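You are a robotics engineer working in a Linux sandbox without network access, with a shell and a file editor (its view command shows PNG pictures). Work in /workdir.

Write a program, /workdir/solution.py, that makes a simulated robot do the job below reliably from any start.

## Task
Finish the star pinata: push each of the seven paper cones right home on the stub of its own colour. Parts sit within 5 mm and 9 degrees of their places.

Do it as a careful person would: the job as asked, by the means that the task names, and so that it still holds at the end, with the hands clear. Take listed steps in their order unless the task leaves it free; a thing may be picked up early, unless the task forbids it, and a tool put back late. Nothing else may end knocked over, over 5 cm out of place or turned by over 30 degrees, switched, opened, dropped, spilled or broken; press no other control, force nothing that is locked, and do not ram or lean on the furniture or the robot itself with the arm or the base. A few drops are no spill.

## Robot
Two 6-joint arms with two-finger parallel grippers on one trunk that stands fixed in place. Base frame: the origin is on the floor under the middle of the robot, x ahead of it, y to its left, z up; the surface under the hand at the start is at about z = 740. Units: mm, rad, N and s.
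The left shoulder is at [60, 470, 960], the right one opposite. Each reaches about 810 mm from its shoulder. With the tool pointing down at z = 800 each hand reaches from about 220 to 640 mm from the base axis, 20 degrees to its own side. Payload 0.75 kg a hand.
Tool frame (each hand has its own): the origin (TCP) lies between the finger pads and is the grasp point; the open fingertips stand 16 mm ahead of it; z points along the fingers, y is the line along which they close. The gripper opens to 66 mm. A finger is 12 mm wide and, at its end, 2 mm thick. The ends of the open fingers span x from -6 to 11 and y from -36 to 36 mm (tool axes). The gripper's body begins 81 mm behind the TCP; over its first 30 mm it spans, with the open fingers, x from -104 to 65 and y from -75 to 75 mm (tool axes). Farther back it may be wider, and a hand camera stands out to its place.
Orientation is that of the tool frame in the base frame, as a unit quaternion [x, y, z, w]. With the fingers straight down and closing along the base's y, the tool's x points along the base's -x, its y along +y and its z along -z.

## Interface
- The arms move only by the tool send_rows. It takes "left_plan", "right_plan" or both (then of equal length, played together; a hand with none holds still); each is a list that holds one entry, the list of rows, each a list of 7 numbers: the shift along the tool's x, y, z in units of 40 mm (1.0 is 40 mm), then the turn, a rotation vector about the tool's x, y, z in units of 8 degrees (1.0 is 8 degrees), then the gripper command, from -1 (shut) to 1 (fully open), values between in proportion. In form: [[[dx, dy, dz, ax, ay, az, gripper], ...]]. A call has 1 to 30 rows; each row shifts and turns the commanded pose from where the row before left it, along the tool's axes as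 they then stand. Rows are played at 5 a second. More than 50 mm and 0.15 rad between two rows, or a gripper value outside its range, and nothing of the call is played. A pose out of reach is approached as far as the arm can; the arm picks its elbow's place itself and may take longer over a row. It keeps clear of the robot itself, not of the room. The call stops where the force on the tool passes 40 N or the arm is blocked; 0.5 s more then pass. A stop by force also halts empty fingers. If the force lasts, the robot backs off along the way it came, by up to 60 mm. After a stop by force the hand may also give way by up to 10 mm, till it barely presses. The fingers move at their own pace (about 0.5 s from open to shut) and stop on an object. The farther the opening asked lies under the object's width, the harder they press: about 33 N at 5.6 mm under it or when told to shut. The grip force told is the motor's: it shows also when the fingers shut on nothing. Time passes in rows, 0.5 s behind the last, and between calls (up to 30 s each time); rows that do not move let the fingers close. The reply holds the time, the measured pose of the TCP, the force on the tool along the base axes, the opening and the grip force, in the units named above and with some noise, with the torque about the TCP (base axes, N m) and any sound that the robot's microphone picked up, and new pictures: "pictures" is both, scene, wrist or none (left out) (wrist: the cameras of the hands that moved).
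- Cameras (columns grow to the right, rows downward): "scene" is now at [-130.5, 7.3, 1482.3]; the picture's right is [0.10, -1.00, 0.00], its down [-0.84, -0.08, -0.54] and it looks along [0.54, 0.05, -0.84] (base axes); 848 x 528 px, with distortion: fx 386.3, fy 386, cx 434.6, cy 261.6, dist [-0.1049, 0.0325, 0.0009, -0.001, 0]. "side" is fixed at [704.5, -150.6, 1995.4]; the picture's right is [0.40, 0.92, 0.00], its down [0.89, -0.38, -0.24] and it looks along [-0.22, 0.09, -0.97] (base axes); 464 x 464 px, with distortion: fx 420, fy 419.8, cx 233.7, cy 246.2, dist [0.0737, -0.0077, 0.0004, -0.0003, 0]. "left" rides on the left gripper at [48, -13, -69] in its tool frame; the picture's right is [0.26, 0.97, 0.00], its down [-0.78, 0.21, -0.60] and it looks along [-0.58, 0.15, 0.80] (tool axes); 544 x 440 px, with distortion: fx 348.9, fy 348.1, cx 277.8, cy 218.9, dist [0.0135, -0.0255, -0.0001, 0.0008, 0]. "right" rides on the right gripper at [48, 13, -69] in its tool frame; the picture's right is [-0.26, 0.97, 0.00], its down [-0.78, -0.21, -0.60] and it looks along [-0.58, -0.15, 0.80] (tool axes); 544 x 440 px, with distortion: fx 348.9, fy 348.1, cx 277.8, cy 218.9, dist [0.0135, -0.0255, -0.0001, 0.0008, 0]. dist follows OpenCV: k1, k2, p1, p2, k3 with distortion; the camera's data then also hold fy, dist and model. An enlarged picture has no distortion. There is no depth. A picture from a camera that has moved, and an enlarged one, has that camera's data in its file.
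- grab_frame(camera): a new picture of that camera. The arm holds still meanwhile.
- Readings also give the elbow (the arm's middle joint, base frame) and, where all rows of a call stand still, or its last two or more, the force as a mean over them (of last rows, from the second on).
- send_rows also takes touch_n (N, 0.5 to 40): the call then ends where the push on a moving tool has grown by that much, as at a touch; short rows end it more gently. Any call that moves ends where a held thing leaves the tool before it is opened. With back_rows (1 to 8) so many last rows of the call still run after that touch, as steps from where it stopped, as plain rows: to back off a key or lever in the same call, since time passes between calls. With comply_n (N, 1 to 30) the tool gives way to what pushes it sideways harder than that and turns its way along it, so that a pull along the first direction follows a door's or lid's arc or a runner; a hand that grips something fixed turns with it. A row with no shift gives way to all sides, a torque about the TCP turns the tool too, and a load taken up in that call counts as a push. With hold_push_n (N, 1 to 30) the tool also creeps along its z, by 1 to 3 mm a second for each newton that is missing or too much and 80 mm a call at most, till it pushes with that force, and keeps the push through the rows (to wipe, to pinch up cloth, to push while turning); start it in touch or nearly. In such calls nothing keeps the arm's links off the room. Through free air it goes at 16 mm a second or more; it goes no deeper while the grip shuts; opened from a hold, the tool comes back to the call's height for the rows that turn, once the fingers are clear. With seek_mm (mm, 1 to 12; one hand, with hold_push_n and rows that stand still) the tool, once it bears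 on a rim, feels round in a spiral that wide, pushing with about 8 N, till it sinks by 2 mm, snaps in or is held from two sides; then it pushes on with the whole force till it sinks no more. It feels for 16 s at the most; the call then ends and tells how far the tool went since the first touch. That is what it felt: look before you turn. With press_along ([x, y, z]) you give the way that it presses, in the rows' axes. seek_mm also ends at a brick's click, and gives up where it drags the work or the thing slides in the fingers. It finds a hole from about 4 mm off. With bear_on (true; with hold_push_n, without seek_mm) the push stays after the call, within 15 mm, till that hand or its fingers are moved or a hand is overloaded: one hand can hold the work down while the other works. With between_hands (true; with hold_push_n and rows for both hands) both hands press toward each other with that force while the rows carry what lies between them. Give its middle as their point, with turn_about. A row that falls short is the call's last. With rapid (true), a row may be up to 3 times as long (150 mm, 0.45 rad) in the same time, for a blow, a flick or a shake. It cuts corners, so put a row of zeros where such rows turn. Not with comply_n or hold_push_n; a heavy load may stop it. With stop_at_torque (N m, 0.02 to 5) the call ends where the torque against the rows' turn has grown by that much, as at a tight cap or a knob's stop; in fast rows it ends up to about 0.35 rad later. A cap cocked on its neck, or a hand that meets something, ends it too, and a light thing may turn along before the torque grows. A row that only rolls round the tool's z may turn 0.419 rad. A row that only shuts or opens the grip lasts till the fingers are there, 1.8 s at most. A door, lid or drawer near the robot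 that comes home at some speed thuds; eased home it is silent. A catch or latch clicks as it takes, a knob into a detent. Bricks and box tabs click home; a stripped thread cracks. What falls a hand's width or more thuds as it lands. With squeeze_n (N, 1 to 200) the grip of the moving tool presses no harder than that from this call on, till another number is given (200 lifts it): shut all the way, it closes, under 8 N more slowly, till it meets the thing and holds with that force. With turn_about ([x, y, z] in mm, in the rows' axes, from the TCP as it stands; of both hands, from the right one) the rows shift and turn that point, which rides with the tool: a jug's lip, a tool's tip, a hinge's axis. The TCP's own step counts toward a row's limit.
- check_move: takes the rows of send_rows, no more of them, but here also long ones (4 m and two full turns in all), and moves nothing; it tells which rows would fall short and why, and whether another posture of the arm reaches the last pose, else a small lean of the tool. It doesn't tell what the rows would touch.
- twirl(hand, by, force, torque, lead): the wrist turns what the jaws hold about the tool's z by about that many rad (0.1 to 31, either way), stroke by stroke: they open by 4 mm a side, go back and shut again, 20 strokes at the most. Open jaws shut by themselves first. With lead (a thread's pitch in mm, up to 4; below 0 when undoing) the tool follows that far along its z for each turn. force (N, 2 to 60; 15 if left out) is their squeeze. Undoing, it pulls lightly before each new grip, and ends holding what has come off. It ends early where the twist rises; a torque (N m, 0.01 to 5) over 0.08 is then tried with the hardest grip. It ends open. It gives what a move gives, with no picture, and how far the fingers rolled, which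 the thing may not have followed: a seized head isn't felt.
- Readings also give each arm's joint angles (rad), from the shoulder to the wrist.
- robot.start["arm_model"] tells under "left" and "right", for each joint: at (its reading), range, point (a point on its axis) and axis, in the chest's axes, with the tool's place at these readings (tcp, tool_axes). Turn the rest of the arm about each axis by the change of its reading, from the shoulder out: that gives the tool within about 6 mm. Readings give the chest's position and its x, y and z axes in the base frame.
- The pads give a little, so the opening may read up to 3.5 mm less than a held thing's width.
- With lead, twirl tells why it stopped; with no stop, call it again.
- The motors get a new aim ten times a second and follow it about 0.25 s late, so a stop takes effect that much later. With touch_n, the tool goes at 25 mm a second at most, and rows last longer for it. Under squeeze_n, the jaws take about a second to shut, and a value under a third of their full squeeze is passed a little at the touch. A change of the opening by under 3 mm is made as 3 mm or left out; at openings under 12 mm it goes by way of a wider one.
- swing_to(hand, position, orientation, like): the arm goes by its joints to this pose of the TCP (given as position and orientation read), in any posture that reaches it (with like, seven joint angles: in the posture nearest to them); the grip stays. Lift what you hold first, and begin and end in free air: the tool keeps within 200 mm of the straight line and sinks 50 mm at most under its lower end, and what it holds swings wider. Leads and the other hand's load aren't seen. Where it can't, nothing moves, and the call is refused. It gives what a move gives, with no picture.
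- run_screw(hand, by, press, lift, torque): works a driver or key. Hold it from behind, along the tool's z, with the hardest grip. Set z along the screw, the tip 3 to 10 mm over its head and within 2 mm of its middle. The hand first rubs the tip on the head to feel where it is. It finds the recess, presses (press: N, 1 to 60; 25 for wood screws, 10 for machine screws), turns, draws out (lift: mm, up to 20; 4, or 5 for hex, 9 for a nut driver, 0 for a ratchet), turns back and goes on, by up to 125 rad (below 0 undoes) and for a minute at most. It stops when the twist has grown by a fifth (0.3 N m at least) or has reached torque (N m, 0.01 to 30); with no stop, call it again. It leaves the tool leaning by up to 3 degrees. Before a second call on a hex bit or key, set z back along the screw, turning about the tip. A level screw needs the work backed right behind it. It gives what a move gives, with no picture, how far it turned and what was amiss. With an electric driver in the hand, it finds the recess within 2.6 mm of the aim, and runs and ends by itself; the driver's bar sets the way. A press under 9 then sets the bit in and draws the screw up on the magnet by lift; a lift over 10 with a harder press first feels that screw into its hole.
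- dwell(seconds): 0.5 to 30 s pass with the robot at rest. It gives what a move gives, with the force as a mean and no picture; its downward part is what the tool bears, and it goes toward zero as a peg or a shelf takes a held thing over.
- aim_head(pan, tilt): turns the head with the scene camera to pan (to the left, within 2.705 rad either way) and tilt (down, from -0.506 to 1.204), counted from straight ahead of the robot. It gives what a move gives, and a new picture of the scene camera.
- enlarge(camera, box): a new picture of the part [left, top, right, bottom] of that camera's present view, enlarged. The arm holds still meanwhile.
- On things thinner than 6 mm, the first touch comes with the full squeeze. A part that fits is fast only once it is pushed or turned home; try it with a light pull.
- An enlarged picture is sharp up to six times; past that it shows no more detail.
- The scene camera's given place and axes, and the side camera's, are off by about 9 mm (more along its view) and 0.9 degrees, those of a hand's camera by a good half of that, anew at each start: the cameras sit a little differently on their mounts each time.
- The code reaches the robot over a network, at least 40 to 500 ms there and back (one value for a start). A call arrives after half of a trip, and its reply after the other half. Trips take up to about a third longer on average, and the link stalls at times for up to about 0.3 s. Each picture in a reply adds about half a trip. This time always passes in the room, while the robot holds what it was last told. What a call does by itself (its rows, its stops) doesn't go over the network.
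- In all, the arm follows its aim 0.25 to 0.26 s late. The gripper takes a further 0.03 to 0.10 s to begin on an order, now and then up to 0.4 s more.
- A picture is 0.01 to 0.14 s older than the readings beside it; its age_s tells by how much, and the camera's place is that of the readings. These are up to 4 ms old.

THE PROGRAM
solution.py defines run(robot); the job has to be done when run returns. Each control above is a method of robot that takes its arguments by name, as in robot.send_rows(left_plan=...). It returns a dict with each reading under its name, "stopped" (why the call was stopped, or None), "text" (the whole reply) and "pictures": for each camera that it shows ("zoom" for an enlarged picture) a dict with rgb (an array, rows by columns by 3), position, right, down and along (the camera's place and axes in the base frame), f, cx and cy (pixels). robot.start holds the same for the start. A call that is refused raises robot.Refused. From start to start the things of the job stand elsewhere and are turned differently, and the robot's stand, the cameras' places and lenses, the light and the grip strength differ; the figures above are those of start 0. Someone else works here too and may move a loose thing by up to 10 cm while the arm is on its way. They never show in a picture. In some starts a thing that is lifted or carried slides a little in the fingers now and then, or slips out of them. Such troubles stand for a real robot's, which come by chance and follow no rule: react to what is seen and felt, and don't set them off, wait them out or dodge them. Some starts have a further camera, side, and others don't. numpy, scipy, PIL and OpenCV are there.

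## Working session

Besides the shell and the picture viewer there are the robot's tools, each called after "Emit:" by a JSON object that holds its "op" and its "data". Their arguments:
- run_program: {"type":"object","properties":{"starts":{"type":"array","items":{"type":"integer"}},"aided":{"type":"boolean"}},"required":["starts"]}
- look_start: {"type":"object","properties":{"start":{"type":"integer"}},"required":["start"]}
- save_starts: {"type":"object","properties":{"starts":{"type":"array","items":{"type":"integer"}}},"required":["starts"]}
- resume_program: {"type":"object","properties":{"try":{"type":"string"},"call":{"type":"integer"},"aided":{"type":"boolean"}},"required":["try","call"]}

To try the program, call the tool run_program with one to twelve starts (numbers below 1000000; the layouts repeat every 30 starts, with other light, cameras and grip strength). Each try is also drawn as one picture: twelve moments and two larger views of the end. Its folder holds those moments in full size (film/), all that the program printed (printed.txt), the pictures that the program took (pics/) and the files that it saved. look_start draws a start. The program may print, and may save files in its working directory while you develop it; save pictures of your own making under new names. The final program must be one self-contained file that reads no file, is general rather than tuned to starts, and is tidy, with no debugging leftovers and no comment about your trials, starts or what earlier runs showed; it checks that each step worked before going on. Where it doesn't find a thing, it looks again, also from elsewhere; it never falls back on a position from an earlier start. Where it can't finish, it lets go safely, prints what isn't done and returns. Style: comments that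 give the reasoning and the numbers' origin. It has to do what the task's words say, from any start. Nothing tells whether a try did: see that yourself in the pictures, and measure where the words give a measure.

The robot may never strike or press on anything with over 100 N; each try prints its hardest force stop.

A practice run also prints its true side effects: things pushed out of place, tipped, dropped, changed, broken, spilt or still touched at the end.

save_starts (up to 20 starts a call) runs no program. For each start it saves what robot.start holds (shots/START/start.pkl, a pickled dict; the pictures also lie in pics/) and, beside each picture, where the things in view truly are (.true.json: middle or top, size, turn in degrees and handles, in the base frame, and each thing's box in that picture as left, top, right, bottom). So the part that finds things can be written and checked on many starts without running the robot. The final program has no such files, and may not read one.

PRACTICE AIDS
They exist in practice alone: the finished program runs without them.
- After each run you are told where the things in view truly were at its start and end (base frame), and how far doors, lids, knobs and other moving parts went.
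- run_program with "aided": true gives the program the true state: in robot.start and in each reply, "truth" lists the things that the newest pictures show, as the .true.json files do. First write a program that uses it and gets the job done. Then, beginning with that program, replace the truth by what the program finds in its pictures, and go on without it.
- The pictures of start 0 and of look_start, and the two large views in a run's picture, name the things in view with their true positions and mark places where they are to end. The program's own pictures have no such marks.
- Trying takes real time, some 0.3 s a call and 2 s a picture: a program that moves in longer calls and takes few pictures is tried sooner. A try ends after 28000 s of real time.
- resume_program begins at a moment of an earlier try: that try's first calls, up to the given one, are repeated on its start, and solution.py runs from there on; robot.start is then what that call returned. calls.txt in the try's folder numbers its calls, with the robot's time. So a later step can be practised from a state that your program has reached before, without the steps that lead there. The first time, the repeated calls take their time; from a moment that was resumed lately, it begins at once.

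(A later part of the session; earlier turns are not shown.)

```bash
cd /workdir && cat src/p1_base.py src/p2_see.py
```

```text
"""Finish the star pinata: push seven paper cones home on the stubs of their colours.

The job goes in steps, and before each one the head camera surveys the table with the arms out
of its way. A step is one of these: a hand takes a cone by its collar and slides it on its stub;
it pushes a cone again that is not home; or, where no stub that is still bare can be reached, it
takes the ball by its top stub and moves and turns it. So the top cone comes last.

The joint readings are off by a centimetre and some degrees, so every grasp and every push is
aimed by the hand's own camera, with outline models of the ball and the cones.

Units are mm, N and rad. A pose is a 4 x 4 matrix; most helpers also take stacks of poses.
"""
from collections import namedtuple
from copy import copy
from functools import cache
from itertools import product

import cv2
import numpy as np
from scipy.ndimage import map_coordinates
from scipy.optimize import least_squares
from scipy.spatial import ConvexHull
from scipy.spatial.distance import cdist
from scipy.spatial.transform import Rotation

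DEG = np.pi / 180
UP = np.array([0.0, 0.0, 1.0])

# ------------------------------------------------------------------------------------------------
# The things. Their sizes were measured on enlarged pictures. Places along a stub count from the
# ball's middle, places along a cone from its mouth.
# ------------------------------------------------------------------------------------------------
TABLE = 740.0
BALL_Z = TABLE + 118.5
BALL_RADIUS = 63.0
RING = ["orange", "blue", "purple", "pink", "yellow", "green"]   # anticlockwise, seen from above
TOP = "red"
ORDER = ["yellow", "green", "orange", "pink", "purple", "blue", TOP]   # as on the leaflet
STUB_RISE = 22 * DEG
STUB_TIP = 100.6
SEAT = 68.6                  # the rosette's face, where the mouth of a cone that is home rests
LYING_DIP = 8 * DEG          # a lying cone rests on its collar and its tip

# For each paper: the hues (degrees) over which its likeness rises and falls again, and the
# saturations over which it rises. Red, orange and yellow have long slopes, since in the shade they
# come close to the table's brown (hue 14 to 26, saturation 0.4 to 0.75).
PAPERS = {"red": (-12, -4, 7, 14, 0.4, 0.7), "orange": (10, 17, 28, 36, 0.55, 0.85),
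          "yellow": (21, 36, 55, 70, 0.45, 0.75), "green": (70, 90, 140, 155, 0.25, 0.45),
          "blue": (203, 212, 238, 250, 0.25, 0.5), "purple": (248, 260, 305, 320, 0.25, 0.45),
          "pink": (314, 326, 350, 360, 0.3, 0.55), "gold": (20, 36, 52, 62, 0.35, 0.55),
          "gold on yellow": (10, 20, 32, 52, 0.3, 0.5)}

# Outlines of the round parts. "sides": (place, radius, place, radius, samples, roughness) of a
# wall. "rims": (place, radius, slope of the face before, of the face after, roughness).
# "marks": (place, radius, way out of the band) of the gold band's borders.
STUB_OUTLINE = {
    "sides": [(72.0, 16.4, 95.5, 16.4, 12, 0.1), (95.5, 16.4, STUB_TIP, 13.5, 2, 0.2)],
    "rims": [(STUB_TIP, 13.5, 30, 90, 0.2), (95.5, 16.4, 0, 30, 0.2)]}
ROSETTE_OUTLINE = {"rims": [(SEAT, 26.6, 0, 90, 1.0), (62.2, 26.6, -90, 0, 1.2)]}
CONE_OUTLINE = {
    "sides": [(32.0, 20.0, 98.0, 4.47, 24, 0.1), (2.0, 23.1, 18.0, 23.0, 7, 0.4)],
    "marks": [(20.0, 22.4, -1), (28.0, 21.55, 1)]}
# A cone on the ball sits loosely, so it tells the ball's pose only roughly.
POINT_OUTLINE = {"sides": [(32.0, 20.0, 98.0, 4.47, 5, 1.2), (2.0, 23.1, 18.0, 23.0, 2, 1.2)]}
MOUTH_OUTLINE = {"rims": [(0.0, 22.6, -90, 0, 0.3)]}
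STUB_PROFILE = [(SEAT, 16.4), (95.5, 16.4), (STUB_TIP, 13.5)]
ROSETTE_PROFILE = [(62.2, 27.5), (SEAT, 27.5)]
CONE_PROFILE = [(0.0, 23.0), (20.0, 23.0), (28.0, 21.5), (104.0, 3.0)]
TASSEL_PROFILE = [(104.0, 3.0), (119.0, 10.0)]
BALL_PROFILE = [(-64.0, 17.0), (-47.0, 47.0), (-17.0, 64.0), (17.0, 64.0), (47.0, 47.0), (64.0, 17.0)]


class Trouble(Exception):
    """A step did not work out; the hands are made safe and the job is looked at anew."""


# ------------------------------------------------------------------------------------------------
# Poses
# ------------------------------------------------------------------------------------------------
def unit(v):
    v = np.asarray(v, float)
    return v / np.linalg.norm(v, axis=-1, keepdims=True)


def wrap(angle):
    return (angle + np.pi) % (2 * np.pi) - np.pi


def pose(rotation=np.eye(3), place=(0.0, 0.0, 0.0)):
    rotation, place = np.asarray(rotation, float), np.asarray(place, float)
    out = np.zeros(np.broadcast_shapes(rotation.shape[:-2], place.shape[:-1]) + (4, 4))
    out[..., :3, :3], out[..., :3, 3], out[..., 3, 3] = rotation, place, 1
    return out


def about(axis, angle):
    """The rotation(s) about the x, y or z axis (0, 1, 2)."""
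    angle = np.asarray(angle, float)
    out = np.zeros(angle.shape + (3, 3))
    i, j = (axis + 1) % 3, (axis + 2) % 3
    out[..., axis, axis] = 1
    out[..., i, i] = out[..., j, j] = np.cos(angle)
    out[..., j, i], out[..., i, j] = np.sin(angle), -np.sin(angle)
    return out


def turn(vector):
    return Rotation.from_rotvec(vector).as_matrix()


def turn_vector(rotation):
    return Rotation.from_matrix(rotation).as_rotvec()


def inv(t):
    return np.linalg.inv(t)


def along(distance):
    """A shift along a frame's own z."""
    return pose(place=np.multiply.outer(distance, UP))


def shifted(t, shift):
    return pose(t[..., :3, :3], t[..., :3, 3] + shift)


def carry(t, points):
    return points @ np.swapaxes(t[..., :3, :3], -1, -2) + t[..., None, :3, 3]


def twist(start, end):
    """Shift and turn, along the outer axes, that lead from one pose to another."""
    spin = turn_vector(end[..., :3, :3] @ np.swapaxes(start[..., :3, :3], -1, -2))
    return np.concatenate([end[..., :3, 3] - start[..., :3, 3], spin], -1)


def twisted(t, step):
    return pose(turn(step[..., 3:]) @ t[..., :3, :3], t[..., :3, 3] + step[..., :3])


def distance(a, b):
    return float(np.linalg.norm(a[:3, 3] - b[:3, 3]))


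def angle_between(a, b):
    return float(np.arccos(np.clip(a @ b, -1, 1)))


def with_y_toward(t, y):
    """The same axis of a round thing, with its frame spun so that y points the given way."""
    z = t[:3, 2]
    x = unit(np.cross(y, z))
    return pose(np.stack([x, np.cross(z, x), z], 1), t[:3, 3])


def ball_pose(x, y, yaw):
    x, y = np.broadcast_arrays(x, y)
    return pose(about(2, yaw), np.stack([x, y, np.full(x.shape, BALL_Z)], -1))


def yaw_of(t):
    return float(np.arctan2(t[1, 0], t[0, 0]))


@cache
def stub_frame(colour):
    """A stub in the ball's frame: z runs out along it, and a side stub's x points downward."""
    if colour == TOP:
        return pose()
    return pose(about(2, RING.index(colour) * 60 * DEG) @ about(1, 90 * DEG - STUB_RISE))


# ------------------------------------------------------------------------------------------------
# Seeing
# ------------------------------------------------------------------------------------------------
def likeness(rgb, colour):
    """How much each pixel looks like a paper, from 0 to 1."""
    hsv = cv2.cvtColor(np.ascontiguousarray(rgb, np.float32) / 255, cv2.COLOR_RGB2HSV)
    hues, saturations = PAPERS[colour][:4], PAPERS[colour][4:]
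    return (np.interp(hsv[..., 0], hues, [0, 1, 1, 0], period=360)
            * np.interp(hsv[..., 1], saturations, [0, 1]) * np.interp(hsv[..., 2], [0.06, 0.12], [0, 1]))


def given_camera(picture):
    axes = np.stack([picture["right"], picture["down"], picture["along"]], 1)
    return pose(Rotation.from_matrix(axes).as_matrix(), picture["position"])


def on_round(place, radius, angles):
    place, radius, angles = np.broadcast_arrays(place, radius, angles)
    return np.stack([radius * np.cos(angles), radius * np.sin(angles), place], -1)


class View:
    """A picture together with the pose that its camera is believed to have."""

    def __init__(self, picture, camera):
        self.rgb = picture["rgb"].astype(np.float32)
        self.size = np.array(self.rgb.shape[1::-1])
        self.camera = camera
        self.eye = camera[:3, 3]
        self.focal = np.array([picture["f"], picture.get("fy", picture["f"])], float)
        self.middle = np.array([picture["cx"], picture["cy"]], float)
        self.dist = np.asarray(picture.get("dist", np.zeros(5)), float)
        self._papers = {}

    def within(self, frame):
        """The same view, with all places counted in another frame."""
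        view = copy(self)
        view.camera = inv(frame) @ self.camera
        view.eye = view.camera[:3, 3]
        return view

    def paper(self, colour):
        if colour not in self._papers:
            self._papers[colour] = likeness(self.rgb, colour)
        return self._papers[colour]

    def depth(self, points):
        return (points - self.eye) @ self.camera[:3, 2]

    def scale(self, points):
        """Pixels per mm at these points."""
        return self.focal[0] / np.maximum(self.depth(points), 10)

    def project(self, points):
        local = (points - self.eye) @ self.camera[:3, :3]
        # The lens formula folds back far outside the picture, hence the clip.
        flat = np.clip(local[..., :2] / np.maximum(local[..., 2:], 10), -1.6, 1.6)
        x, y = flat[..., 0], flat[..., 1]
        k1, k2, p1, p2 = self.dist[:4]
        r2 = x * x + y * y
        gain = 1 + k1 * r2 + k2 * r2 * r2
        bent = np.stack([x * gain + 2 * p1 * x * y + p2 * (r2 + 2 * x * x),
                         y * gain + 2 * p2 * x * y + p1 * (r2 + 2 * y * y)], -1)
        return bent * self.focal + self.middle

    def on_level(self, pixels, height):
        """Where the rays through these pixels meet a level plane."""
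        flat = (np.asarray(pixels, float).reshape(-1, 1, 2) - self.middle) / self.focal
        flat = cv2.undistortPoints(flat, np.eye(3), self.dist)[:, 0]
        rays = np.c_[flat, np.ones(len(flat))] @ self.camera[:3, :3].T
        return self.eye + rays * ((height - self.eye[2]) / np.minimum(rays[:, 2], -0.02))[:, None]

    def inside(self, pixels, border=0):
        return ((pixels >= border) & (pixels <= self.size - 1 - border)).all(-1)

    def lookup(self, image, pixels):
        """An image's values at these pixels, 0 outside of it."""
        at = np.clip(np.round(pixels).astype(int), 0, self.size - 1)
        return image[at[..., 1], at[..., 0]] * self.inside(pixels)

    def cover(self, solids, margin=0.0):
        """The pixels covered by some convex solids, each grown by a margin (mm)."""
        mask = np.zeros(self.rgb.shape[:2], np.uint8)
        for points in solids:
            if self.depth(points).max() > 10:
                hull = cv2.convexHull(np.round(self.project(points)).astype(np.int32))
                cv2.fillConvexPoly(mask, hull, 1)
                if margin:
                    cv2.polylines(mask, [hull], True, 1, int(2 * margin * self.scale(points).min()) + 1)
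        return mask


def round_solid(frame, profile):
    return carry(frame, np.vstack([on_round(s, r, np.arange(20) * np.pi / 10) for s, r in profile]))


def cone_solids(*cones):
    return [round_solid(cone, profile) for cone in cones for profile in (CONE_PROFILE, TASSEL_PROFILE)]


def ball_solids(ball):
    return [round_solid(ball, BALL_PROFILE)] + [
        round_solid(ball @ stub_frame(colour), profile)
        for colour in ORDER for profile in (STUB_PROFILE, ROSETTE_PROFILE)]


def beads_along(profile):
    """A round part as a string of beads: rows of x, y, z and radius."""
    places = np.arange(profile[0][0] + 8, profile[-1][0], 7)
    return np.c_[np.outer(places, UP), np.interp(places, *np.transpose(profile)) + 1]


def placed(frame, beads):
    points = carry(frame, beads[:, :3])
    return np.concatenate([points, np.broadcast_to(beads[:, 3:], points.shape[:-1] + (1,))], -1)


def star_screen(seated, spare=None):
    """The ball, its stubs and its cones as beads that may stand in front of something."""
    return np.vstack([[0, 0, 0, BALL_RADIUS]] + [
        placed(stub_frame(c) @ seated[c], beads_along(CONE_PROFILE + TASSEL_PROFILE[1:]))
        if c in seated else placed(stub_frame(c), beads_along(STUB_PROFILE[:2]))
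        for c in ORDER if c != spare])


def ball_shape(seated, with_cones):
    """A shape is a list of round parts, each as its frame, colour, outline and screen."""
    shape, whole = [], star_screen(seated)
    for colour in ORDER:
        frame, screen = stub_frame(colour), star_screen(seated, colour)
        shape.append((frame, colour, ROSETTE_OUTLINE, whole))
        if colour not in seated:
            shape.append((frame, colour, STUB_OUTLINE, screen))
        elif with_cones:
            shape.append((frame @ seated[colour], colour, POINT_OUTLINE, screen))
    return shape


def cone_shape(colour, on_stub=False, screen=np.zeros((0, 4))):
    """A cone's mouth does not show against a stub of the same paper."""
    outlines = [CONE_OUTLINE] if on_stub else [CONE_OUTLINE, MOUTH_OUTLINE]
    return [(pose(), colour, outline, screen) for outline in outlines]


def in_sight(eye, points, screen):
    """Which points an eye sees past the beads of a screen."""
    to_beads = screen[:, :3] - points[:, None]
    ahead = (to_beads * unit(eye - points)[:, None]).sum(2)
    return ((ahead < 0) | ((to_beads ** 2).sum(2) - ahead ** 2 > screen[:, 3] ** 2)).all(1)


def outline_points(outline, colour, eye):
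    """The outline of a round part as seen from an eye, all in the part's frame.

    Yields points, their tangents, the ways out of the paper, the paper and its roughness.
    """
    for s0, r0, s1, r1, count, rough in outline.get("sides", ()):
        # A wall's edge lies where the line of sight grazes it.
        graze = (r0 - (r0 - r1) / (s1 - s0) * (eye[2] - s0)) / max(np.hypot(*eye[:2]), 1e-6)
        if abs(graze) < 0.95:
            angles = np.arctan2(eye[1], eye[0]) + np.repeat([-1, 1], count) * np.arccos(graze)
            share = np.tile((np.arange(count) + 0.5) / count, 2)[:, None]
            low, high = on_round(s0, r0, angles), on_round(s1, r1, angles)
            yield low + share * (high - low), high - low, on_round(0, 1, angles), colour, rough
    angles = np.arange(53) * 2 * np.pi / 53
    tangents = on_round(0, 1, angles + np.pi / 2)
    for s, r, before, after, rough in outline.get("rims", ()):
        # A rim is part of the outline where just one of its two faces is turned to the eye.
        points = on_round(s, r, angles)
        faces = [on_round(np.sin(a * DEG), np.cos(a * DEG), angles) for a in (before, after)]
        seen = (faces[0] * (eye - points)).sum(1) * (faces[1] * (eye - points)).sum(1) < 0
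        yield points[seen], tangents[seen], (faces[0] + faces[1])[seen], colour, rough
    gold = "gold on yellow" if colour == "yellow" else "gold"
    for s, r, way in outline.get("marks", ()):
        points = on_round(s, r, angles)
        seen = (on_round(0, 1, angles) * unit(eye - points)).sum(1) > 0.3
        yield points[seen], tangents[seen], np.tile(way * UP, (seen.sum(), 1)), gold, 0.1


def find_edges(view, pixels, normals, colour, reach):
    """How far along each normal a paper ends (px), and whether such an end was found."""
    steps = np.arange(-reach - 12, reach + 7.0)
    lines = pixels[:, None] + normals[:, None] * steps[:, None]
    sideways = normals[:, None, ::-1] * [-1.5, 1.5]
    strips = sum(cv2.remap(view.rgb, (lines + k * sideways).astype(np.float32), None,
                           cv2.INTER_LINEAR, borderMode=cv2.BORDER_REPLICATE) for k in (-1, 0, 1)) / 3
    # The hue tells which edge is meant: paper for five pixels, then none for five.
    total = np.pad(np.cumsum(likeness(strips, colour), 1), ((0, 0), (1, 0)))
    i = np.arange(12, 2 * reach + 13)
    deep, inner, outer = ((total[:, i + k + 5] - total[:, i + k]) / 5 for k in (-11, -5, 1))
    score = np.minimum(inner - outer, 0.4) + 0.2 * (inner - outer)
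    # Shade and sheen wash out the hue near an edge, so a sharp step not far from paper counts too.
    tone = np.sqrt(strips)
    step = np.linalg.norm(tone[:, i + 1] + tone[:, i + 2] - tone[:, i - 1] - tone[:, i - 2], axis=2)
    score += np.tanh(step / 4) * np.interp(np.maximum(deep, inner), [0, 0.5], [0.1, 0.7]) * (1 - 0.7 * outer)
    best = np.argmax(score - 0.12 * np.abs(steps[i]) / reach, 1)
    rows = np.arange(len(best))
    found = score[rows, best] > 0.16
    # The edge itself lies where the colours of both sides mix half and half, whatever the blur.
    offset = steps[i[best]]
    for _ in range(2):
        at = np.clip(np.round(offset - steps[0]).astype(int), 10, len(steps) - 5)
        window = strips[rows[:, None], at[:, None] + np.arange(-4, 5)]
        outer = window[:, -2:].mean(1, keepdims=True)
        contrast = window[:, :2].mean(1, keepdims=True) - outer
        power = (contrast ** 2).sum(2) + 1e-6
        mix = np.clip(((window[:, 2:7] - outer) * contrast).sum(2) / power, -0.1, 1.1)
        offset = steps[at] - 2.5 + mix.sum(1)
    found &= (power[:, 0] > 8 ** 2) & view.inside(pixels + normals * offset[:, None], 4)
    return offset, found


def visible_outline(view, shape, body, hidden):
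    """The outline of a body where the mask `hidden` leaves it free, paper by paper.

    Yields the paper, the points, their normals in the picture and their roughness (px).
    """
    own, groups = view.within(body), {}
    for frame, colour, outline, screen in shape:
        eye = view.within(body @ frame).eye
        for points, tangents, outward, paper, rough in outline_points(outline, colour, eye):
            points = carry(frame, points)
            group = np.c_[points, tangents @ frame[:3, :3].T, outward @ frame[:3, :3].T]
            groups.setdefault((paper, rough), []).append(group[in_sight(own.eye, points, screen)])
    for (paper, rough), group in groups.items():
        group = np.vstack(group)
        pixels = own.project(group[:, :3])
        keep = own.inside(pixels, 5) & (own.depth(group[:, :3]) > 20)
        if hidden is not None:
            keep &= own.lookup(hidden, pixels) == 0
        if keep.any():
            (points, tangents, outward), pixels = np.split(group[keep], 3, 1), pixels[keep]
            normals = unit((own.project(points + 0.01 * tangents) - pixels)[:, ::-1] * [-1, 1] + 1e-12)
            normals[((own.project(points + 0.01 * outward) - pixels) * normals).sum(1) < 0] *= -1
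            yield paper, carry(body, points), normals, rough * own.scale(points)


def match_outline(view, shape, body, reach, hidden):
    """Pairs a body's outline with the picture's edges.

    Gives the points, their normals in the picture, the offsets to the edges, which of these were
    found, and how far off each may fairly be (px).
    """
    out = [np.zeros((0, 8))]
    for paper, points, normals, rough in visible_outline(view, shape, body, hidden):
        offset, found = find_edges(view, view.project(points), normals, paper,
                                   max(reach, int(2 * rough.mean())))
        out.append(np.c_[points, normals, offset, found, np.hypot(0.6, rough)])
    out = np.vstack(out)
    return out[:, :3], out[:, 3:5], out[:, 5], out[:, 6] > 0, out[:, 7]


def fit_outline(view, shape, guess, doubt, search, hidden=None, start=None, sheen=False):
    """Moves a body until its outline lies on the picture's edges.

    `doubt` is how far the guess may be off (x, y, z in mm, three turns in degrees), `search` how
    far to look for edges at first (mm). From near by, a `sheen` can pass for an edge; it always
    lies inside the true one. Gives the pose and the share of the outline that fits.
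    """
    body = guess if start is None else start
    doubt = np.asarray(doubt, float) * [1, 1, 1, DEG, DEG, DEG]
    reach = float(np.clip(search * view.scale(body[:3, 3]), 4, 60))
    reaches = [int(reach)] + [int(r) for r in reach * 0.65 ** np.arange(8) if r > 4] + [4, 3]
    share = 0.0
    for reach in reaches:
        points, normals, offset, found, noise = match_outline(view, shape, body, reach, hidden)
        if found.sum() < 10:
            return body, 0.0
        count = len(found)
        points, normals, offset, noise = points[found], normals[found], offset[found], noise[found]
        moves = np.concatenate([np.broadcast_to(np.eye(3)[:, None], (3,) + points.shape),
                                np.cross(np.eye(3)[:, None], points - body[:3, 3]) / 100])
        slopes = ((view.project(points + 0.01 * moves) - view.project(points)) * normals).sum(2).T
        slopes *= [100, 100, 100, 1e4, 1e4, 1e4]
        step, slack = np.zeros(6), np.hypot(noise, (reach - 3) / 4)
        for _ in range(6):
            # Cauchy weights; neighbouring samples err alike, so each counts as a quarter.
            miss = offset - slopes @ step
            weights = 0.25 / (slack ** 2 + miss ** 2 * np.where(sheen & (miss < 0), 3, 0.5))
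            step = np.linalg.solve((slopes.T * weights) @ slopes + np.diag(doubt ** -2),
                                   (slopes.T * weights) @ offset + twist(body, guess) / doubt ** 2)
        body = twisted(body, step)
        share = (np.abs(offset - slopes @ step) < 2.5 * noise).sum() / max(count, 30)
    return body, float(share)


def search_ball(view):
    """The place and turn on the table at which the seven colours fit the picture best."""
    x, y = np.mgrid[200:850:8.0, -650:650:8.0].reshape(2, -1)
    yaws = np.arange(0, 360, 7.5) * DEG
    score = 0
    for colour in ORDER:
        image = cv2.GaussianBlur(view.paper(colour), (0, 0), 6 * view.focal[0] / np.linalg.norm(
            view.eye - view.on_level([view.middle], BALL_Z)[0]).clip(200, 900))
        stubs = about(2, yaws) @ stub_frame(colour)[:3, 2] * 84
        points = np.c_[x, y, np.full(len(x), BALL_Z)][:, None] + stubs
        score = score + view.lookup(image, view.project(points))
    place, yaw = np.unravel_index(np.argmax(score), score.shape)
    return ball_pose(x[place], y[place], yaws[yaw]), float(score.max())


def upright(cone):
    return cone[2, 2] > 0.7


def resting_cone(place, heading=None):
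    """A cone on the table with its mouth at this place: upright, or lying with this heading."""
    if heading is None:
        return pose(place=[*place[:2], TABLE])
    return pose(about(2, heading) @ about(1, 90 * DEG + LYING_DIP), [*place[:2], TABLE + 22.5])


def search_cone(view, colour, hidden):
    """Resting cones that explain patches of their colour, as (overlap, pose), the best first."""
    free = 1 - hidden
    scale = view.scale(view.on_level(view.size * [[0.5, 0.25], [0.5, 0.75]], TABLE)).max()

    def bridged(mask, width):
        return cv2.morphologyEx(mask, cv2.MORPH_CLOSE, np.ones((int(width * scale / 2) * 2 + 3,) * 2))

    # Patches belong together across the gold band, and across a point of the star that is in front.
    mask = bridged(free * (view.paper(colour) > 0.65), 10)
    labels = cv2.connectedComponents(mask | bridged(mask, 50) & hidden)[1] * mask
    areas = np.bincount(labels.ravel()) + 1e-6
    middles = np.transpose([np.bincount(labels.ravel(), place.ravel()) / areas
                            for place in np.indices(labels.shape)[::-1]])
    places = view.on_level(middles, TABLE + 30)
    # A cone's silhouette covers 1600 to 3200 square mm; a part of it may be hidden.
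    size = areas / view.scale(places) ** 2
    likely = (size > 250) & (size < 7000) & (np.abs(places[:, :2] - [550, 0]) < [400, 800]).all(1)
    found = []
    for label in [k for k in np.argsort(np.abs(np.log(size / 2500))) if k and likely[k]][:4]:
        patch = (labels == label).astype(np.uint8)
        options = []
        for heading in [None, *np.arange(0, 360, 15) * DEG]:
            cone = resting_cone([0, 0], heading)
            middle = (cone @ along(36))[:3, 3]           # of the silhouette, roughly
            aim = view.on_level([middles[label]], middle[2])[0]
            for _ in range(3):
                cone = shifted(cone, aim - middle)
                model = view.cover(cone_solids(cone)) & free
                x, y, width, height = cv2.boundingRect(model)
                rows, columns = np.nonzero(model[y:y + height, x:x + width])
                if not len(rows):
                    break
                middle = view.on_level([[x + columns.mean(), y + rows.mean()]], middle[2])[0]
            both = cv2.countNonZero(patch & model)
            options.append((both / (areas[label] + len(rows) - both), cone))
        found += [options[0], max(options[1:], key=lambda option: option[0])]
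    return sorted((option for option in found if option[0] > 0.3), key=lambda option: -option[0])


def find_cone(view, colour, hidden, last=None):
    """The cone of this colour on the table, or None.

    An upright cone has much the same silhouette as one that lies pointing away; the outline with
    the gold band tells them apart. `last` is the pose in which it was last seen.
    """
    guesses = [guess for _, guess in search_cone(view, colour, hidden)[:4]]
    fits = [fit_outline(view, cone_shape(colour), guess, [15, 15, 6, 1.5, 1.5, 12], 10, hidden)
            for guess in guesses + ([] if last is None else [last])]
    cone, share = max(fits, key=lambda fit: fit[1] + 0.08 * upright(fit[0]), default=(None, 0))
    if share < 0.45:
        return None
    rest = resting_cone(cone[:3, 3], None if upright(cone) else np.arctan2(cone[1, 2], cone[0, 2]))
    # The line of sight is surer than the distance along it.
    return shifted(rest, view.on_level([view.project(cone[:3, 3])], rest[2, 3])[0] - rest[:3, 3])


def find_seated(view, ball, colour, hidden):
    """Whether a cone may be on its stub, and its pose in the stub's frame if that can be told."""
    view = view.within(ball @ stub_frame(colour))
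    beyond = np.outer(np.arange(STUB_TIP + 12, SEAT + 98, 4), UP)
    # A cone hangs down a little on a side stub, and by more if it is only part way on.
    pixels = view.project(beyond + np.outer([0, 6, 14], [1, 0, 0])[:, None])
    if view.lookup(np.maximum(view.paper(colour), hidden), pixels).mean(1).max() < 0.3:
        return False, None
    if angle_between(unit(view.eye - SEAT * UP), UP) < 22 * DEG:
        return True, None           # seen end on, a bare stub looks much like a cone
    shape = cone_shape(colour, True, np.array([[0, 0, -SEAT, BALL_RADIUS]]))
    cone, share = max((fit_outline(view, shape, along(SEAT), [1, 1, 12, 4, 4, 1], 7, hidden,
                                   along(SEAT + gap)) for gap in (0, 12, 24)), key=lambda fit: fit[1])
    return True, with_y_toward(cone, [0, 1, 0]) if share > 0.55 else None


def search_leaflet(view, hidden):
    """The leaflet as a box (pose, half sizes), or None; it is 420 wide, 265 high and leans back."""
    hsv = cv2.cvtColor(view.rgb / 255, cv2.COLOR_RGB2HSV)
    white = ((hsv[..., 1] < 0.25) & (hsv[..., 2] > 0.42)).astype(np.uint8)
    white = cv2.morphologyEx(white * (1 - hidden), cv2.MORPH_CLOSE, np.ones((5, 5)))
    contours, _ = cv2.findContours(white, cv2.RETR_EXTERNAL, cv2.CHAIN_APPROX_SIMPLE)
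    for contour in sorted(contours, key=cv2.contourArea, reverse=True)[:4]:
        corners = view.on_level(cv2.approxPolyDP(cv2.convexHull(contour), 3, True), TABLE)
        edges = [(a, b) for a, b in zip(corners, np.roll(corners, 1, 0))
                 if 250 < abs(a[1] - b[1]) < 520 and abs(a[0] - b[0]) < 200]
        if not edges:
            continue
        a, b = min(edges, key=lambda edge: edge[0][0] + edge[1][0])
        middle = (a + b) / 2
        if 400 < middle[0] < 1100 and abs(middle[1]) < 750:
            back = np.arctan((a[0] - b[0]) / (b[1] - a[1]))
            front = pose(about(2, back) @ about(1, 20 * DEG), middle)
            half = np.array([90, max(210, 420 - np.linalg.norm(a - b) / 2), 145])
            return front @ pose(place=[half[0], 0, half[2]]), half
    return None


OPEN = 66.0
# The outline of an open finger in the tool's frame (the other one is its mirror image).
FINGER = np.array([[16.4, 46.8, -20.0], [8.8, 32.2, 16.0], [-1.6, 32.5, 14.5], [-8.5, 33.0, -20.0]])


def finger_solids(hand, gap):
    roots = FINGER[[0, 3]] + 0.8 * (FINGER[[0, 3]] - FINGER[[1, 2]])
    finger = np.vstack([FINGER, roots]) + [0, (gap - OPEN) / 2, 0]
    return [carry(hand, finger * [1, side, 1]) for side in (-1, 1)]


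def search_camera_shift(pictures, mount):
    """How far a hand camera sits from its given place, told by where its dark fingers show."""
    points, tangents = [], []
    for side in (-1, 1):
        corners = FINGER * [1, side, 1]
        for a, b, count in zip(corners, corners[1:], (10, 4, 10)):
            points += [a + (b - a) * (k + 1) / (count + 1) for k in range(count)]
            tangents += [side * (a - b)] * count
    points, tangents = np.array(points), np.array(tangents)
    view = View(pictures[0], mount)
    brightness = np.mean([np.log(p["rgb"].max(2) + 10.0) for p in pictures], 0)
    shift = np.zeros(3)
    # The mount is off by about 3 mm across the view and 6 mm along it: search 4 times as far.
    for span, count, blur in ((13.0, 19, 3.0), (1.5, 11, 1.0)):
        grid = np.linspace(-span, span, count)
        shifts = shift + np.stack(np.meshgrid(grid, grid, 2 * grid), -1).reshape(-1, 3) @ mount[:3, :3].T
        pixels = view.project(points - shifts[:, None])
        normals = unit(view.project(points + 0.001 * tangents - shifts[:, None]) - pixels)
        normals = normals[..., ::-1] * [1, -1] * (blur + 0.7)
        image = cv2.GaussianBlur(brightness, (0, 0), blur)
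        outer, inner = (map_coordinates(image, (pixels + k * normals).T[::-1], order=1, mode="nearest")
                        for k in (1, -1))
        shift = shifts[np.argmax(np.tanh((outer - inner) / 0.6).mean(0))]
    return shift
```

```bash
cd /workdir && cat src/p3_arm.py
```

```text
# ------------------------------------------------------------------------------------------------
# The arms. Lengths and joint ranges are those of the robot's arm model; at zero readings an arm
# points straight up, and its joints turn about z, y, y, z, y, z.
# ------------------------------------------------------------------------------------------------
UPPER_ARM = np.array([59.6, 0.0, 300.0])
FOREARM = 300.0
HAND = 199.7
CRANK = np.arctan2(UPPER_ARM[0], UPPER_ARM[2])
LOWEST = np.array([-3.054, -1.815, 0.035, -3.054, -1.833, -3.054])
HIGHEST = np.array([3.054, 1.222, 3.107, 3.054, 2.199, 3.054])
FRICTION = np.array([0.12, 0.55, 0.33, 0.15, 0.2, 0.2]) * DEG   # the least that each joint trails by

# How far the joints' zeros, and an arm's base as the scene camera sees it, may fairly be off.
ERROR_SCALE = np.r_[np.full(6, 2 * DEG), np.full(3, 8.0), np.full(3, 0.7 * DEG)]
SIGHTING_NOISE = np.array([2, 2, 2, 0.7 * DEG, 0.7 * DEG, DEG])


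def links(joints):
    """The elbow, the wrist and the tool's pose, counted from the shoulder."""
    q = np.moveaxis(joints, -1, 0)
    upper = about(2, q[0]) @ about(1, q[1])
    fore = upper @ about(1, q[2])
    tool = fore @ about(2, q[3]) @ about(1, q[4]) @ about(2, q[5])
    elbow = upper @ UPPER_ARM
    wrist = elbow + fore[..., 2] * FOREARM
    return elbow, wrist, pose(tool, wrist + tool[..., 2] * HAND)


def postures(tool):
    """Both sets of joints that reach a pose; out of reach, the elbow comes out straight."""
    x, y, z = np.moveaxis(tool[..., :3, 3] - HAND * tool[..., :3, 2], -1, 0)
    upper = np.linalg.norm(UPPER_ARM)
    bend = np.arccos(np.clip((x * x + y * y + z * z - upper ** 2 - FOREARM ** 2)
                             / (2 * upper * FOREARM), -1, 1))
    waist = np.arctan2(y, x)
    shoulder = (np.arctan2(np.hypot(x, y), z) - CRANK
                - np.arctan2(FOREARM * np.sin(bend), upper + FOREARM * np.cos(bend)))
    elbow = bend + CRANK
    r = np.swapaxes(about(2, waist) @ about(1, shoulder + elbow), -1, -2) @ tool[..., :3, :3]
    roll, spin = np.arctan2(r[..., 1, 2], r[..., 0, 2]), np.arctan2(r[..., 2, 1], -r[..., 2, 0])
    pitch = np.arccos(np.clip(r[..., 2, 2], -1, 1))
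    return np.stack([np.stack([waist, shoulder, elbow, roll, pitch, spin], -1),
                     np.stack([waist, shoulder, elbow, wrap(roll + np.pi), -pitch, wrap(spin + np.pi)], -1)])


def nearest(options, joints):
    return options[np.argmin(np.abs(options - joints).sum(-1))]


def between(start, end, count):
    """Even steps from one pose to another, without the first and with the last."""
    return twisted(start, np.outer(np.arange(1, count + 1) / count, twist(start, end)))


def past_straight_wrist(corners):
    """The same way, with corners added where the wrist bends over to its other side.

    Rows are poses, and those of a straight wrist do not tell how the forearm is rolled. So the
    forearm is unrolled first, and within 0.3 rad of straight only the wrist moves.
    """
    way = [corners[0]]
    for start, end in zip(corners, corners[1:]):
        if start[4] * end[4] < 0:
            middle = start + (end - start) * start[4] / (start[4] - end[4])
            spin = np.clip(middle[3] + middle[5], -2.9, 2.9)
            way += [np.r_[middle[:3], 0, 0.3 * np.sign(bent[4]), spin] for bent in (start, end)]
        way.append(end)
    return way


def eased_steps(start, end):
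    """Rows' worth of joints from one set to another, slower at both ends so that nothing is jolted."""
    if np.allclose(start, end):
        return []
    shares = np.linspace(0, 1, 200)
    tools = links(start + shares[:, None] * (end - start))[2]
    steps = twist(tools[:-1], tools[1:])
    # A row may move by 50 mm and 0.15 rad; 32 and 0.12 leave room for the bias.
    turns = np.maximum(np.linalg.norm(steps[:, 3:], axis=1), np.abs(end - start).max() / len(steps))
    rows = np.maximum(np.linalg.norm(steps[:, :3], axis=1) / 32, turns / 0.12)
    done = np.cumsum(rows) - rows
    rows /= np.clip((np.minimum(done, rows.sum() - done) + 0.7) / 2.5, 0, 1)
    done = np.r_[0, np.cumsum(rows)]
    marks = np.linspace(0, done[-1], int(done[-1]) + 2)[1:]
    return list(start + np.interp(marks, done, shares)[:, None] * (end - start))


class Link:
    """The line to the robot; it keeps the latest reply."""

    def __init__(self, robot):
        self.robot = robot
        self.reply = robot.start

    def call(self, control, **arguments):
        try:
            reply = getattr(self.robot, control)(**arguments)
        except self.robot.Refused as refusal:
            raise Trouble(f"{control} was refused: {refusal}") from None
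        self.reply = {**self.reply, **reply}
        return reply

    def picture(self, camera):
        return self.call("grab_frame", camera=camera)["pictures"][camera]


class Arm:
    """One arm. "Joints" are readings; a "hand" is the pose that the tool is believed to have."""

    def __init__(self, link, name):
        self.link, self.name = link, name
        self.side = 1 if name == "left" else -1
        # The left arm counts its three rolling joints the other way round.
        self.signs = np.where([1, 0, 0, 1, 0, 1], -self.side, 1)
        start = link.robot.start
        place = np.add(start["chest position"], start["arm_model"][name]["point"][1])
        self.shoulder = pose(place=place)
        self.mount = inv(self.reading) @ given_camera(start["pictures"][name])
        self.errors = np.zeros(12)
        self.sightings, self.borne_out = [], 0
        self.rest = nearest(self.postures(pose(about(1, np.pi), [360, 560 * self.side, 1100])), [0, 0, 1.5, 0, 1.5, 0])
        self.dice = np.random.default_rng(0)
        self.whim = 0                    # after a mishap, how much chance has a say in the next way
        self.opening = OPEN
        self.planes = []                 # the y of held cones' axes and mouths, as the camera tells them
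        self.held = None                 # a held cone's pose in the tool's frame
        self.way_out = None              # where to go first, in a straight line, from among things
        self.resume()

    def resume(self):
        """Goes on from where the arm stands, as after a stop."""
        self.aim, self.aligned = self.reading, False
        self.goal = self.joints
        self.bias = np.zeros(6)
        self.slack = np.zeros(6)

    def read(self, what):
        return self.link.reply[f"{self.name}_{what}"]

    @property
    def reading(self):
        return pose(Rotation.from_quat(self.read("orientation")).as_matrix(), self.read("position"))

    @property
    def joints(self):
        told = np.delete(self.read("joint angles"), 2) * self.signs
        if abs(told[4]) < 0.1:
            return told
        return nearest(postures(inv(self.shoulder) @ self.reading), told)

    def frames(self, joints, errors=None):
        """The elbow, the wrist and the hand in the room."""
        errors = self.errors if errors is None else errors
        base = twisted(self.shoulder, errors[6:])
        elbow, wrist, tool = links(joints + errors[:6])
        return elbow @ base[:3, :3].T + base[:3, 3], wrist @ base[:3, :3].T + base[:3, 3], base @ tool

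    @property
    def hand(self):
        return self.frames(self.joints)[2]

    def postures(self, hands):
        return postures(inv(twisted(self.shoulder, self.errors[6:])) @ hands) - self.errors[:6]

    def look(self):
        self.play([self.goal], pictures="wrist")
        return View(self.link.reply["pictures"][self.name], self.hand @ self.mount)

    def learn(self, seen, known):
        """Notes where the ball shows and where it is known to be; gives the first as it now seems."""
        offset = inv(self.hand) @ seen
        self.sightings.append((self.joints, offset, known))
        self.refit()
        return self.hand @ offset

    def review(self, stayed):
        """Keeps the latest sightings only if a survey has found the ball still in its place."""
        if not stayed and self.borne_out < len(self.sightings):
            del self.sightings[self.borne_out:]
            self.refit()
        self.borne_out = len(self.sightings)

    def refit(self):
        """Fits the arm's errors so that the ball shows to its camera where it is known to be."""
        if not self.sightings:
            self.errors = np.zeros(12)
            return
        joints, offsets, places = (np.array(column) for column in zip(*self.sightings))

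        def misses(scaled):
            miss = twist(places, self.frames(joints, scaled * ERROR_SCALE)[2] @ offsets) / SIGHTING_NOISE
            # A sighting that fits badly as a whole loses its weight.
            miss /= (1 + (miss ** 2).sum(1, keepdims=True) / 25) ** 0.25
            return np.r_[miss.ravel(), scaled]
        self.errors = least_squares(misses, self.errors / ERROR_SCALE).x * ERROR_SCALE

    def take_up(self, step):
        """A joint that turns back stays put until its aim has crossed the friction: lead by that."""
        self.slack = np.clip(self.slack + 3 * step, -FRICTION, FRICTION)
        return self.slack

    def play(self, path, **options):
        """Plays a row for each set of joints."""
        aims = [self.aim]
        for joints, step in zip(path, np.diff([self.goal, *path], axis=0)):
            aim = self.shoulder @ links(joints + self.take_up(step) + self.bias)[2]
            # A new bias can make a step longer than a row may be.
            size = np.linalg.norm(twist(aims[-1], aim).reshape(2, 3), axis=1) / [48, 0.145]
            aims += list(between(aims[-1], aim, int(size.max()) + 1))
        steps = inv(aims[:-1]) @ aims[1:]
        rows = np.c_[steps[:, :3, 3] / 40, turn_vector(steps[:, :3, :3]) / (8 * DEG),
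                     np.full(len(steps), 2 * self.opening / OPEN - 1)]
        for first in range(0, len(rows), 30):
            self.move("send_rows", **{f"{self.name}_plan": [rows[first:first + 30].tolist()]}, **options)
        self.aim, self.goal = aims[-1], path[-1]

    def move(self, control, **arguments):
        reply = self.link.call(control, **arguments)
        if reply["stopped"] or "out of reach" in reply["text"]:
            self.resume()
            raise Trouble(f"the {self.name} arm fell short: {reply['stopped'] or 'out of reach'}")

    def align(self):
        """Rows are steps from the robot's aim, which it does not tell; naming a pose sets that aim."""
        aim = self.shoulder @ links(self.goal + self.bias)[2]
        self.move("swing_to", hand=self.name, position=aim[:3, 3].tolist(),
                  orientation=Rotation.from_matrix(aim[:3, :3]).as_quat().tolist(),
                  like=np.insert(self.goal * self.signs, 2, 0).tolist())
        self.aim, self.aligned = aim, True

    def follow(self, corners):
        """Goes through these sets of joints."""
        path = [step for start, end in zip([self.goal, *corners], corners) for step in eased_steps(start, end)]
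        self.play(path or [self.goal])
        if np.abs(self.joints - self.goal).max() > 0.3:
            self.resume()
            raise Trouble(f"the {self.name} arm has not come to the posture that was planned")

    def line(self, hands, stride=10.0):
        """Goes through these poses on straight lines, at `stride` mm a row at most."""
        path, joints = [], self.goal
        for start, end in zip([self.frames(joints)[2]] + list(hands), hands):
            step = twist(start, end)
            count = int(max(np.linalg.norm(step[:3]), 160 * np.linalg.norm(step[3:])) / stride) + 1
            for hand in between(start, end, count):
                joints = nearest(self.postures(hand), joints)
                path.append(joints)
        self.play(path)

    def correct(self, wanted):
        """The soft joints come to rest short of where they are wanted; aiming farther makes that up."""
        miss = wanted - self.joints
        self.take_up(miss)
        self.bias = np.clip(self.bias + 0.7 * miss, -5 * DEG, 5 * DEG)

    def settle(self, hand, within, stride=10.0):
        """Goes straight to a pose and corrects until it is within so many mm."""
        self.line([hand], stride)
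        place, spent = self.hand, 0.0
        for _ in range(6):
            miss = distance(self.hand, hand)
            if miss < within:
                break
            # Friction holds a joint for a few mm of its aim. What holds for 25 is in the way.
            if distance(self.hand, place) > 0.3 * miss:
                place, spent = self.hand, 0.0
            if spent > 25:
                self.resume()
                raise Trouble(f"something is in the {self.name} arm's way")
            spent += 0.7 * miss
            self.correct(self.goal)
            self.line([hand])

    def worm(self, hand, frame, radius):
        """Goes to a pose near by, circling round the frame's z on the way."""
        count = np.arange(1, 13)
        size = radius * np.minimum(np.minimum(count, 12 - count) / 2, 1)
        circle = on_round(0, size, count * 45 * DEG) @ frame[:3, :3].T
        hands = np.concatenate([between(self.frames(self.goal)[2], hand, 6), [hand] * 6])
        self.line(shifted(hands, circle))

    def steady(self, hand, frame):
        """Settles on a pose near by with circling, which leaves no joint leaning on its friction."""
        for _ in range(5):
            self.worm(hand, frame, 1.5)
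            if distance(self.hand, hand) < 0.9:
                break
            self.correct(self.goal)

    def grip(self, opening, **options):
        """Sets the fingers and waits for them; gives the gap that they reach."""
        self.opening = opening
        self.play([self.goal] * 4, **options)
        return self.read("finger_gap")
```

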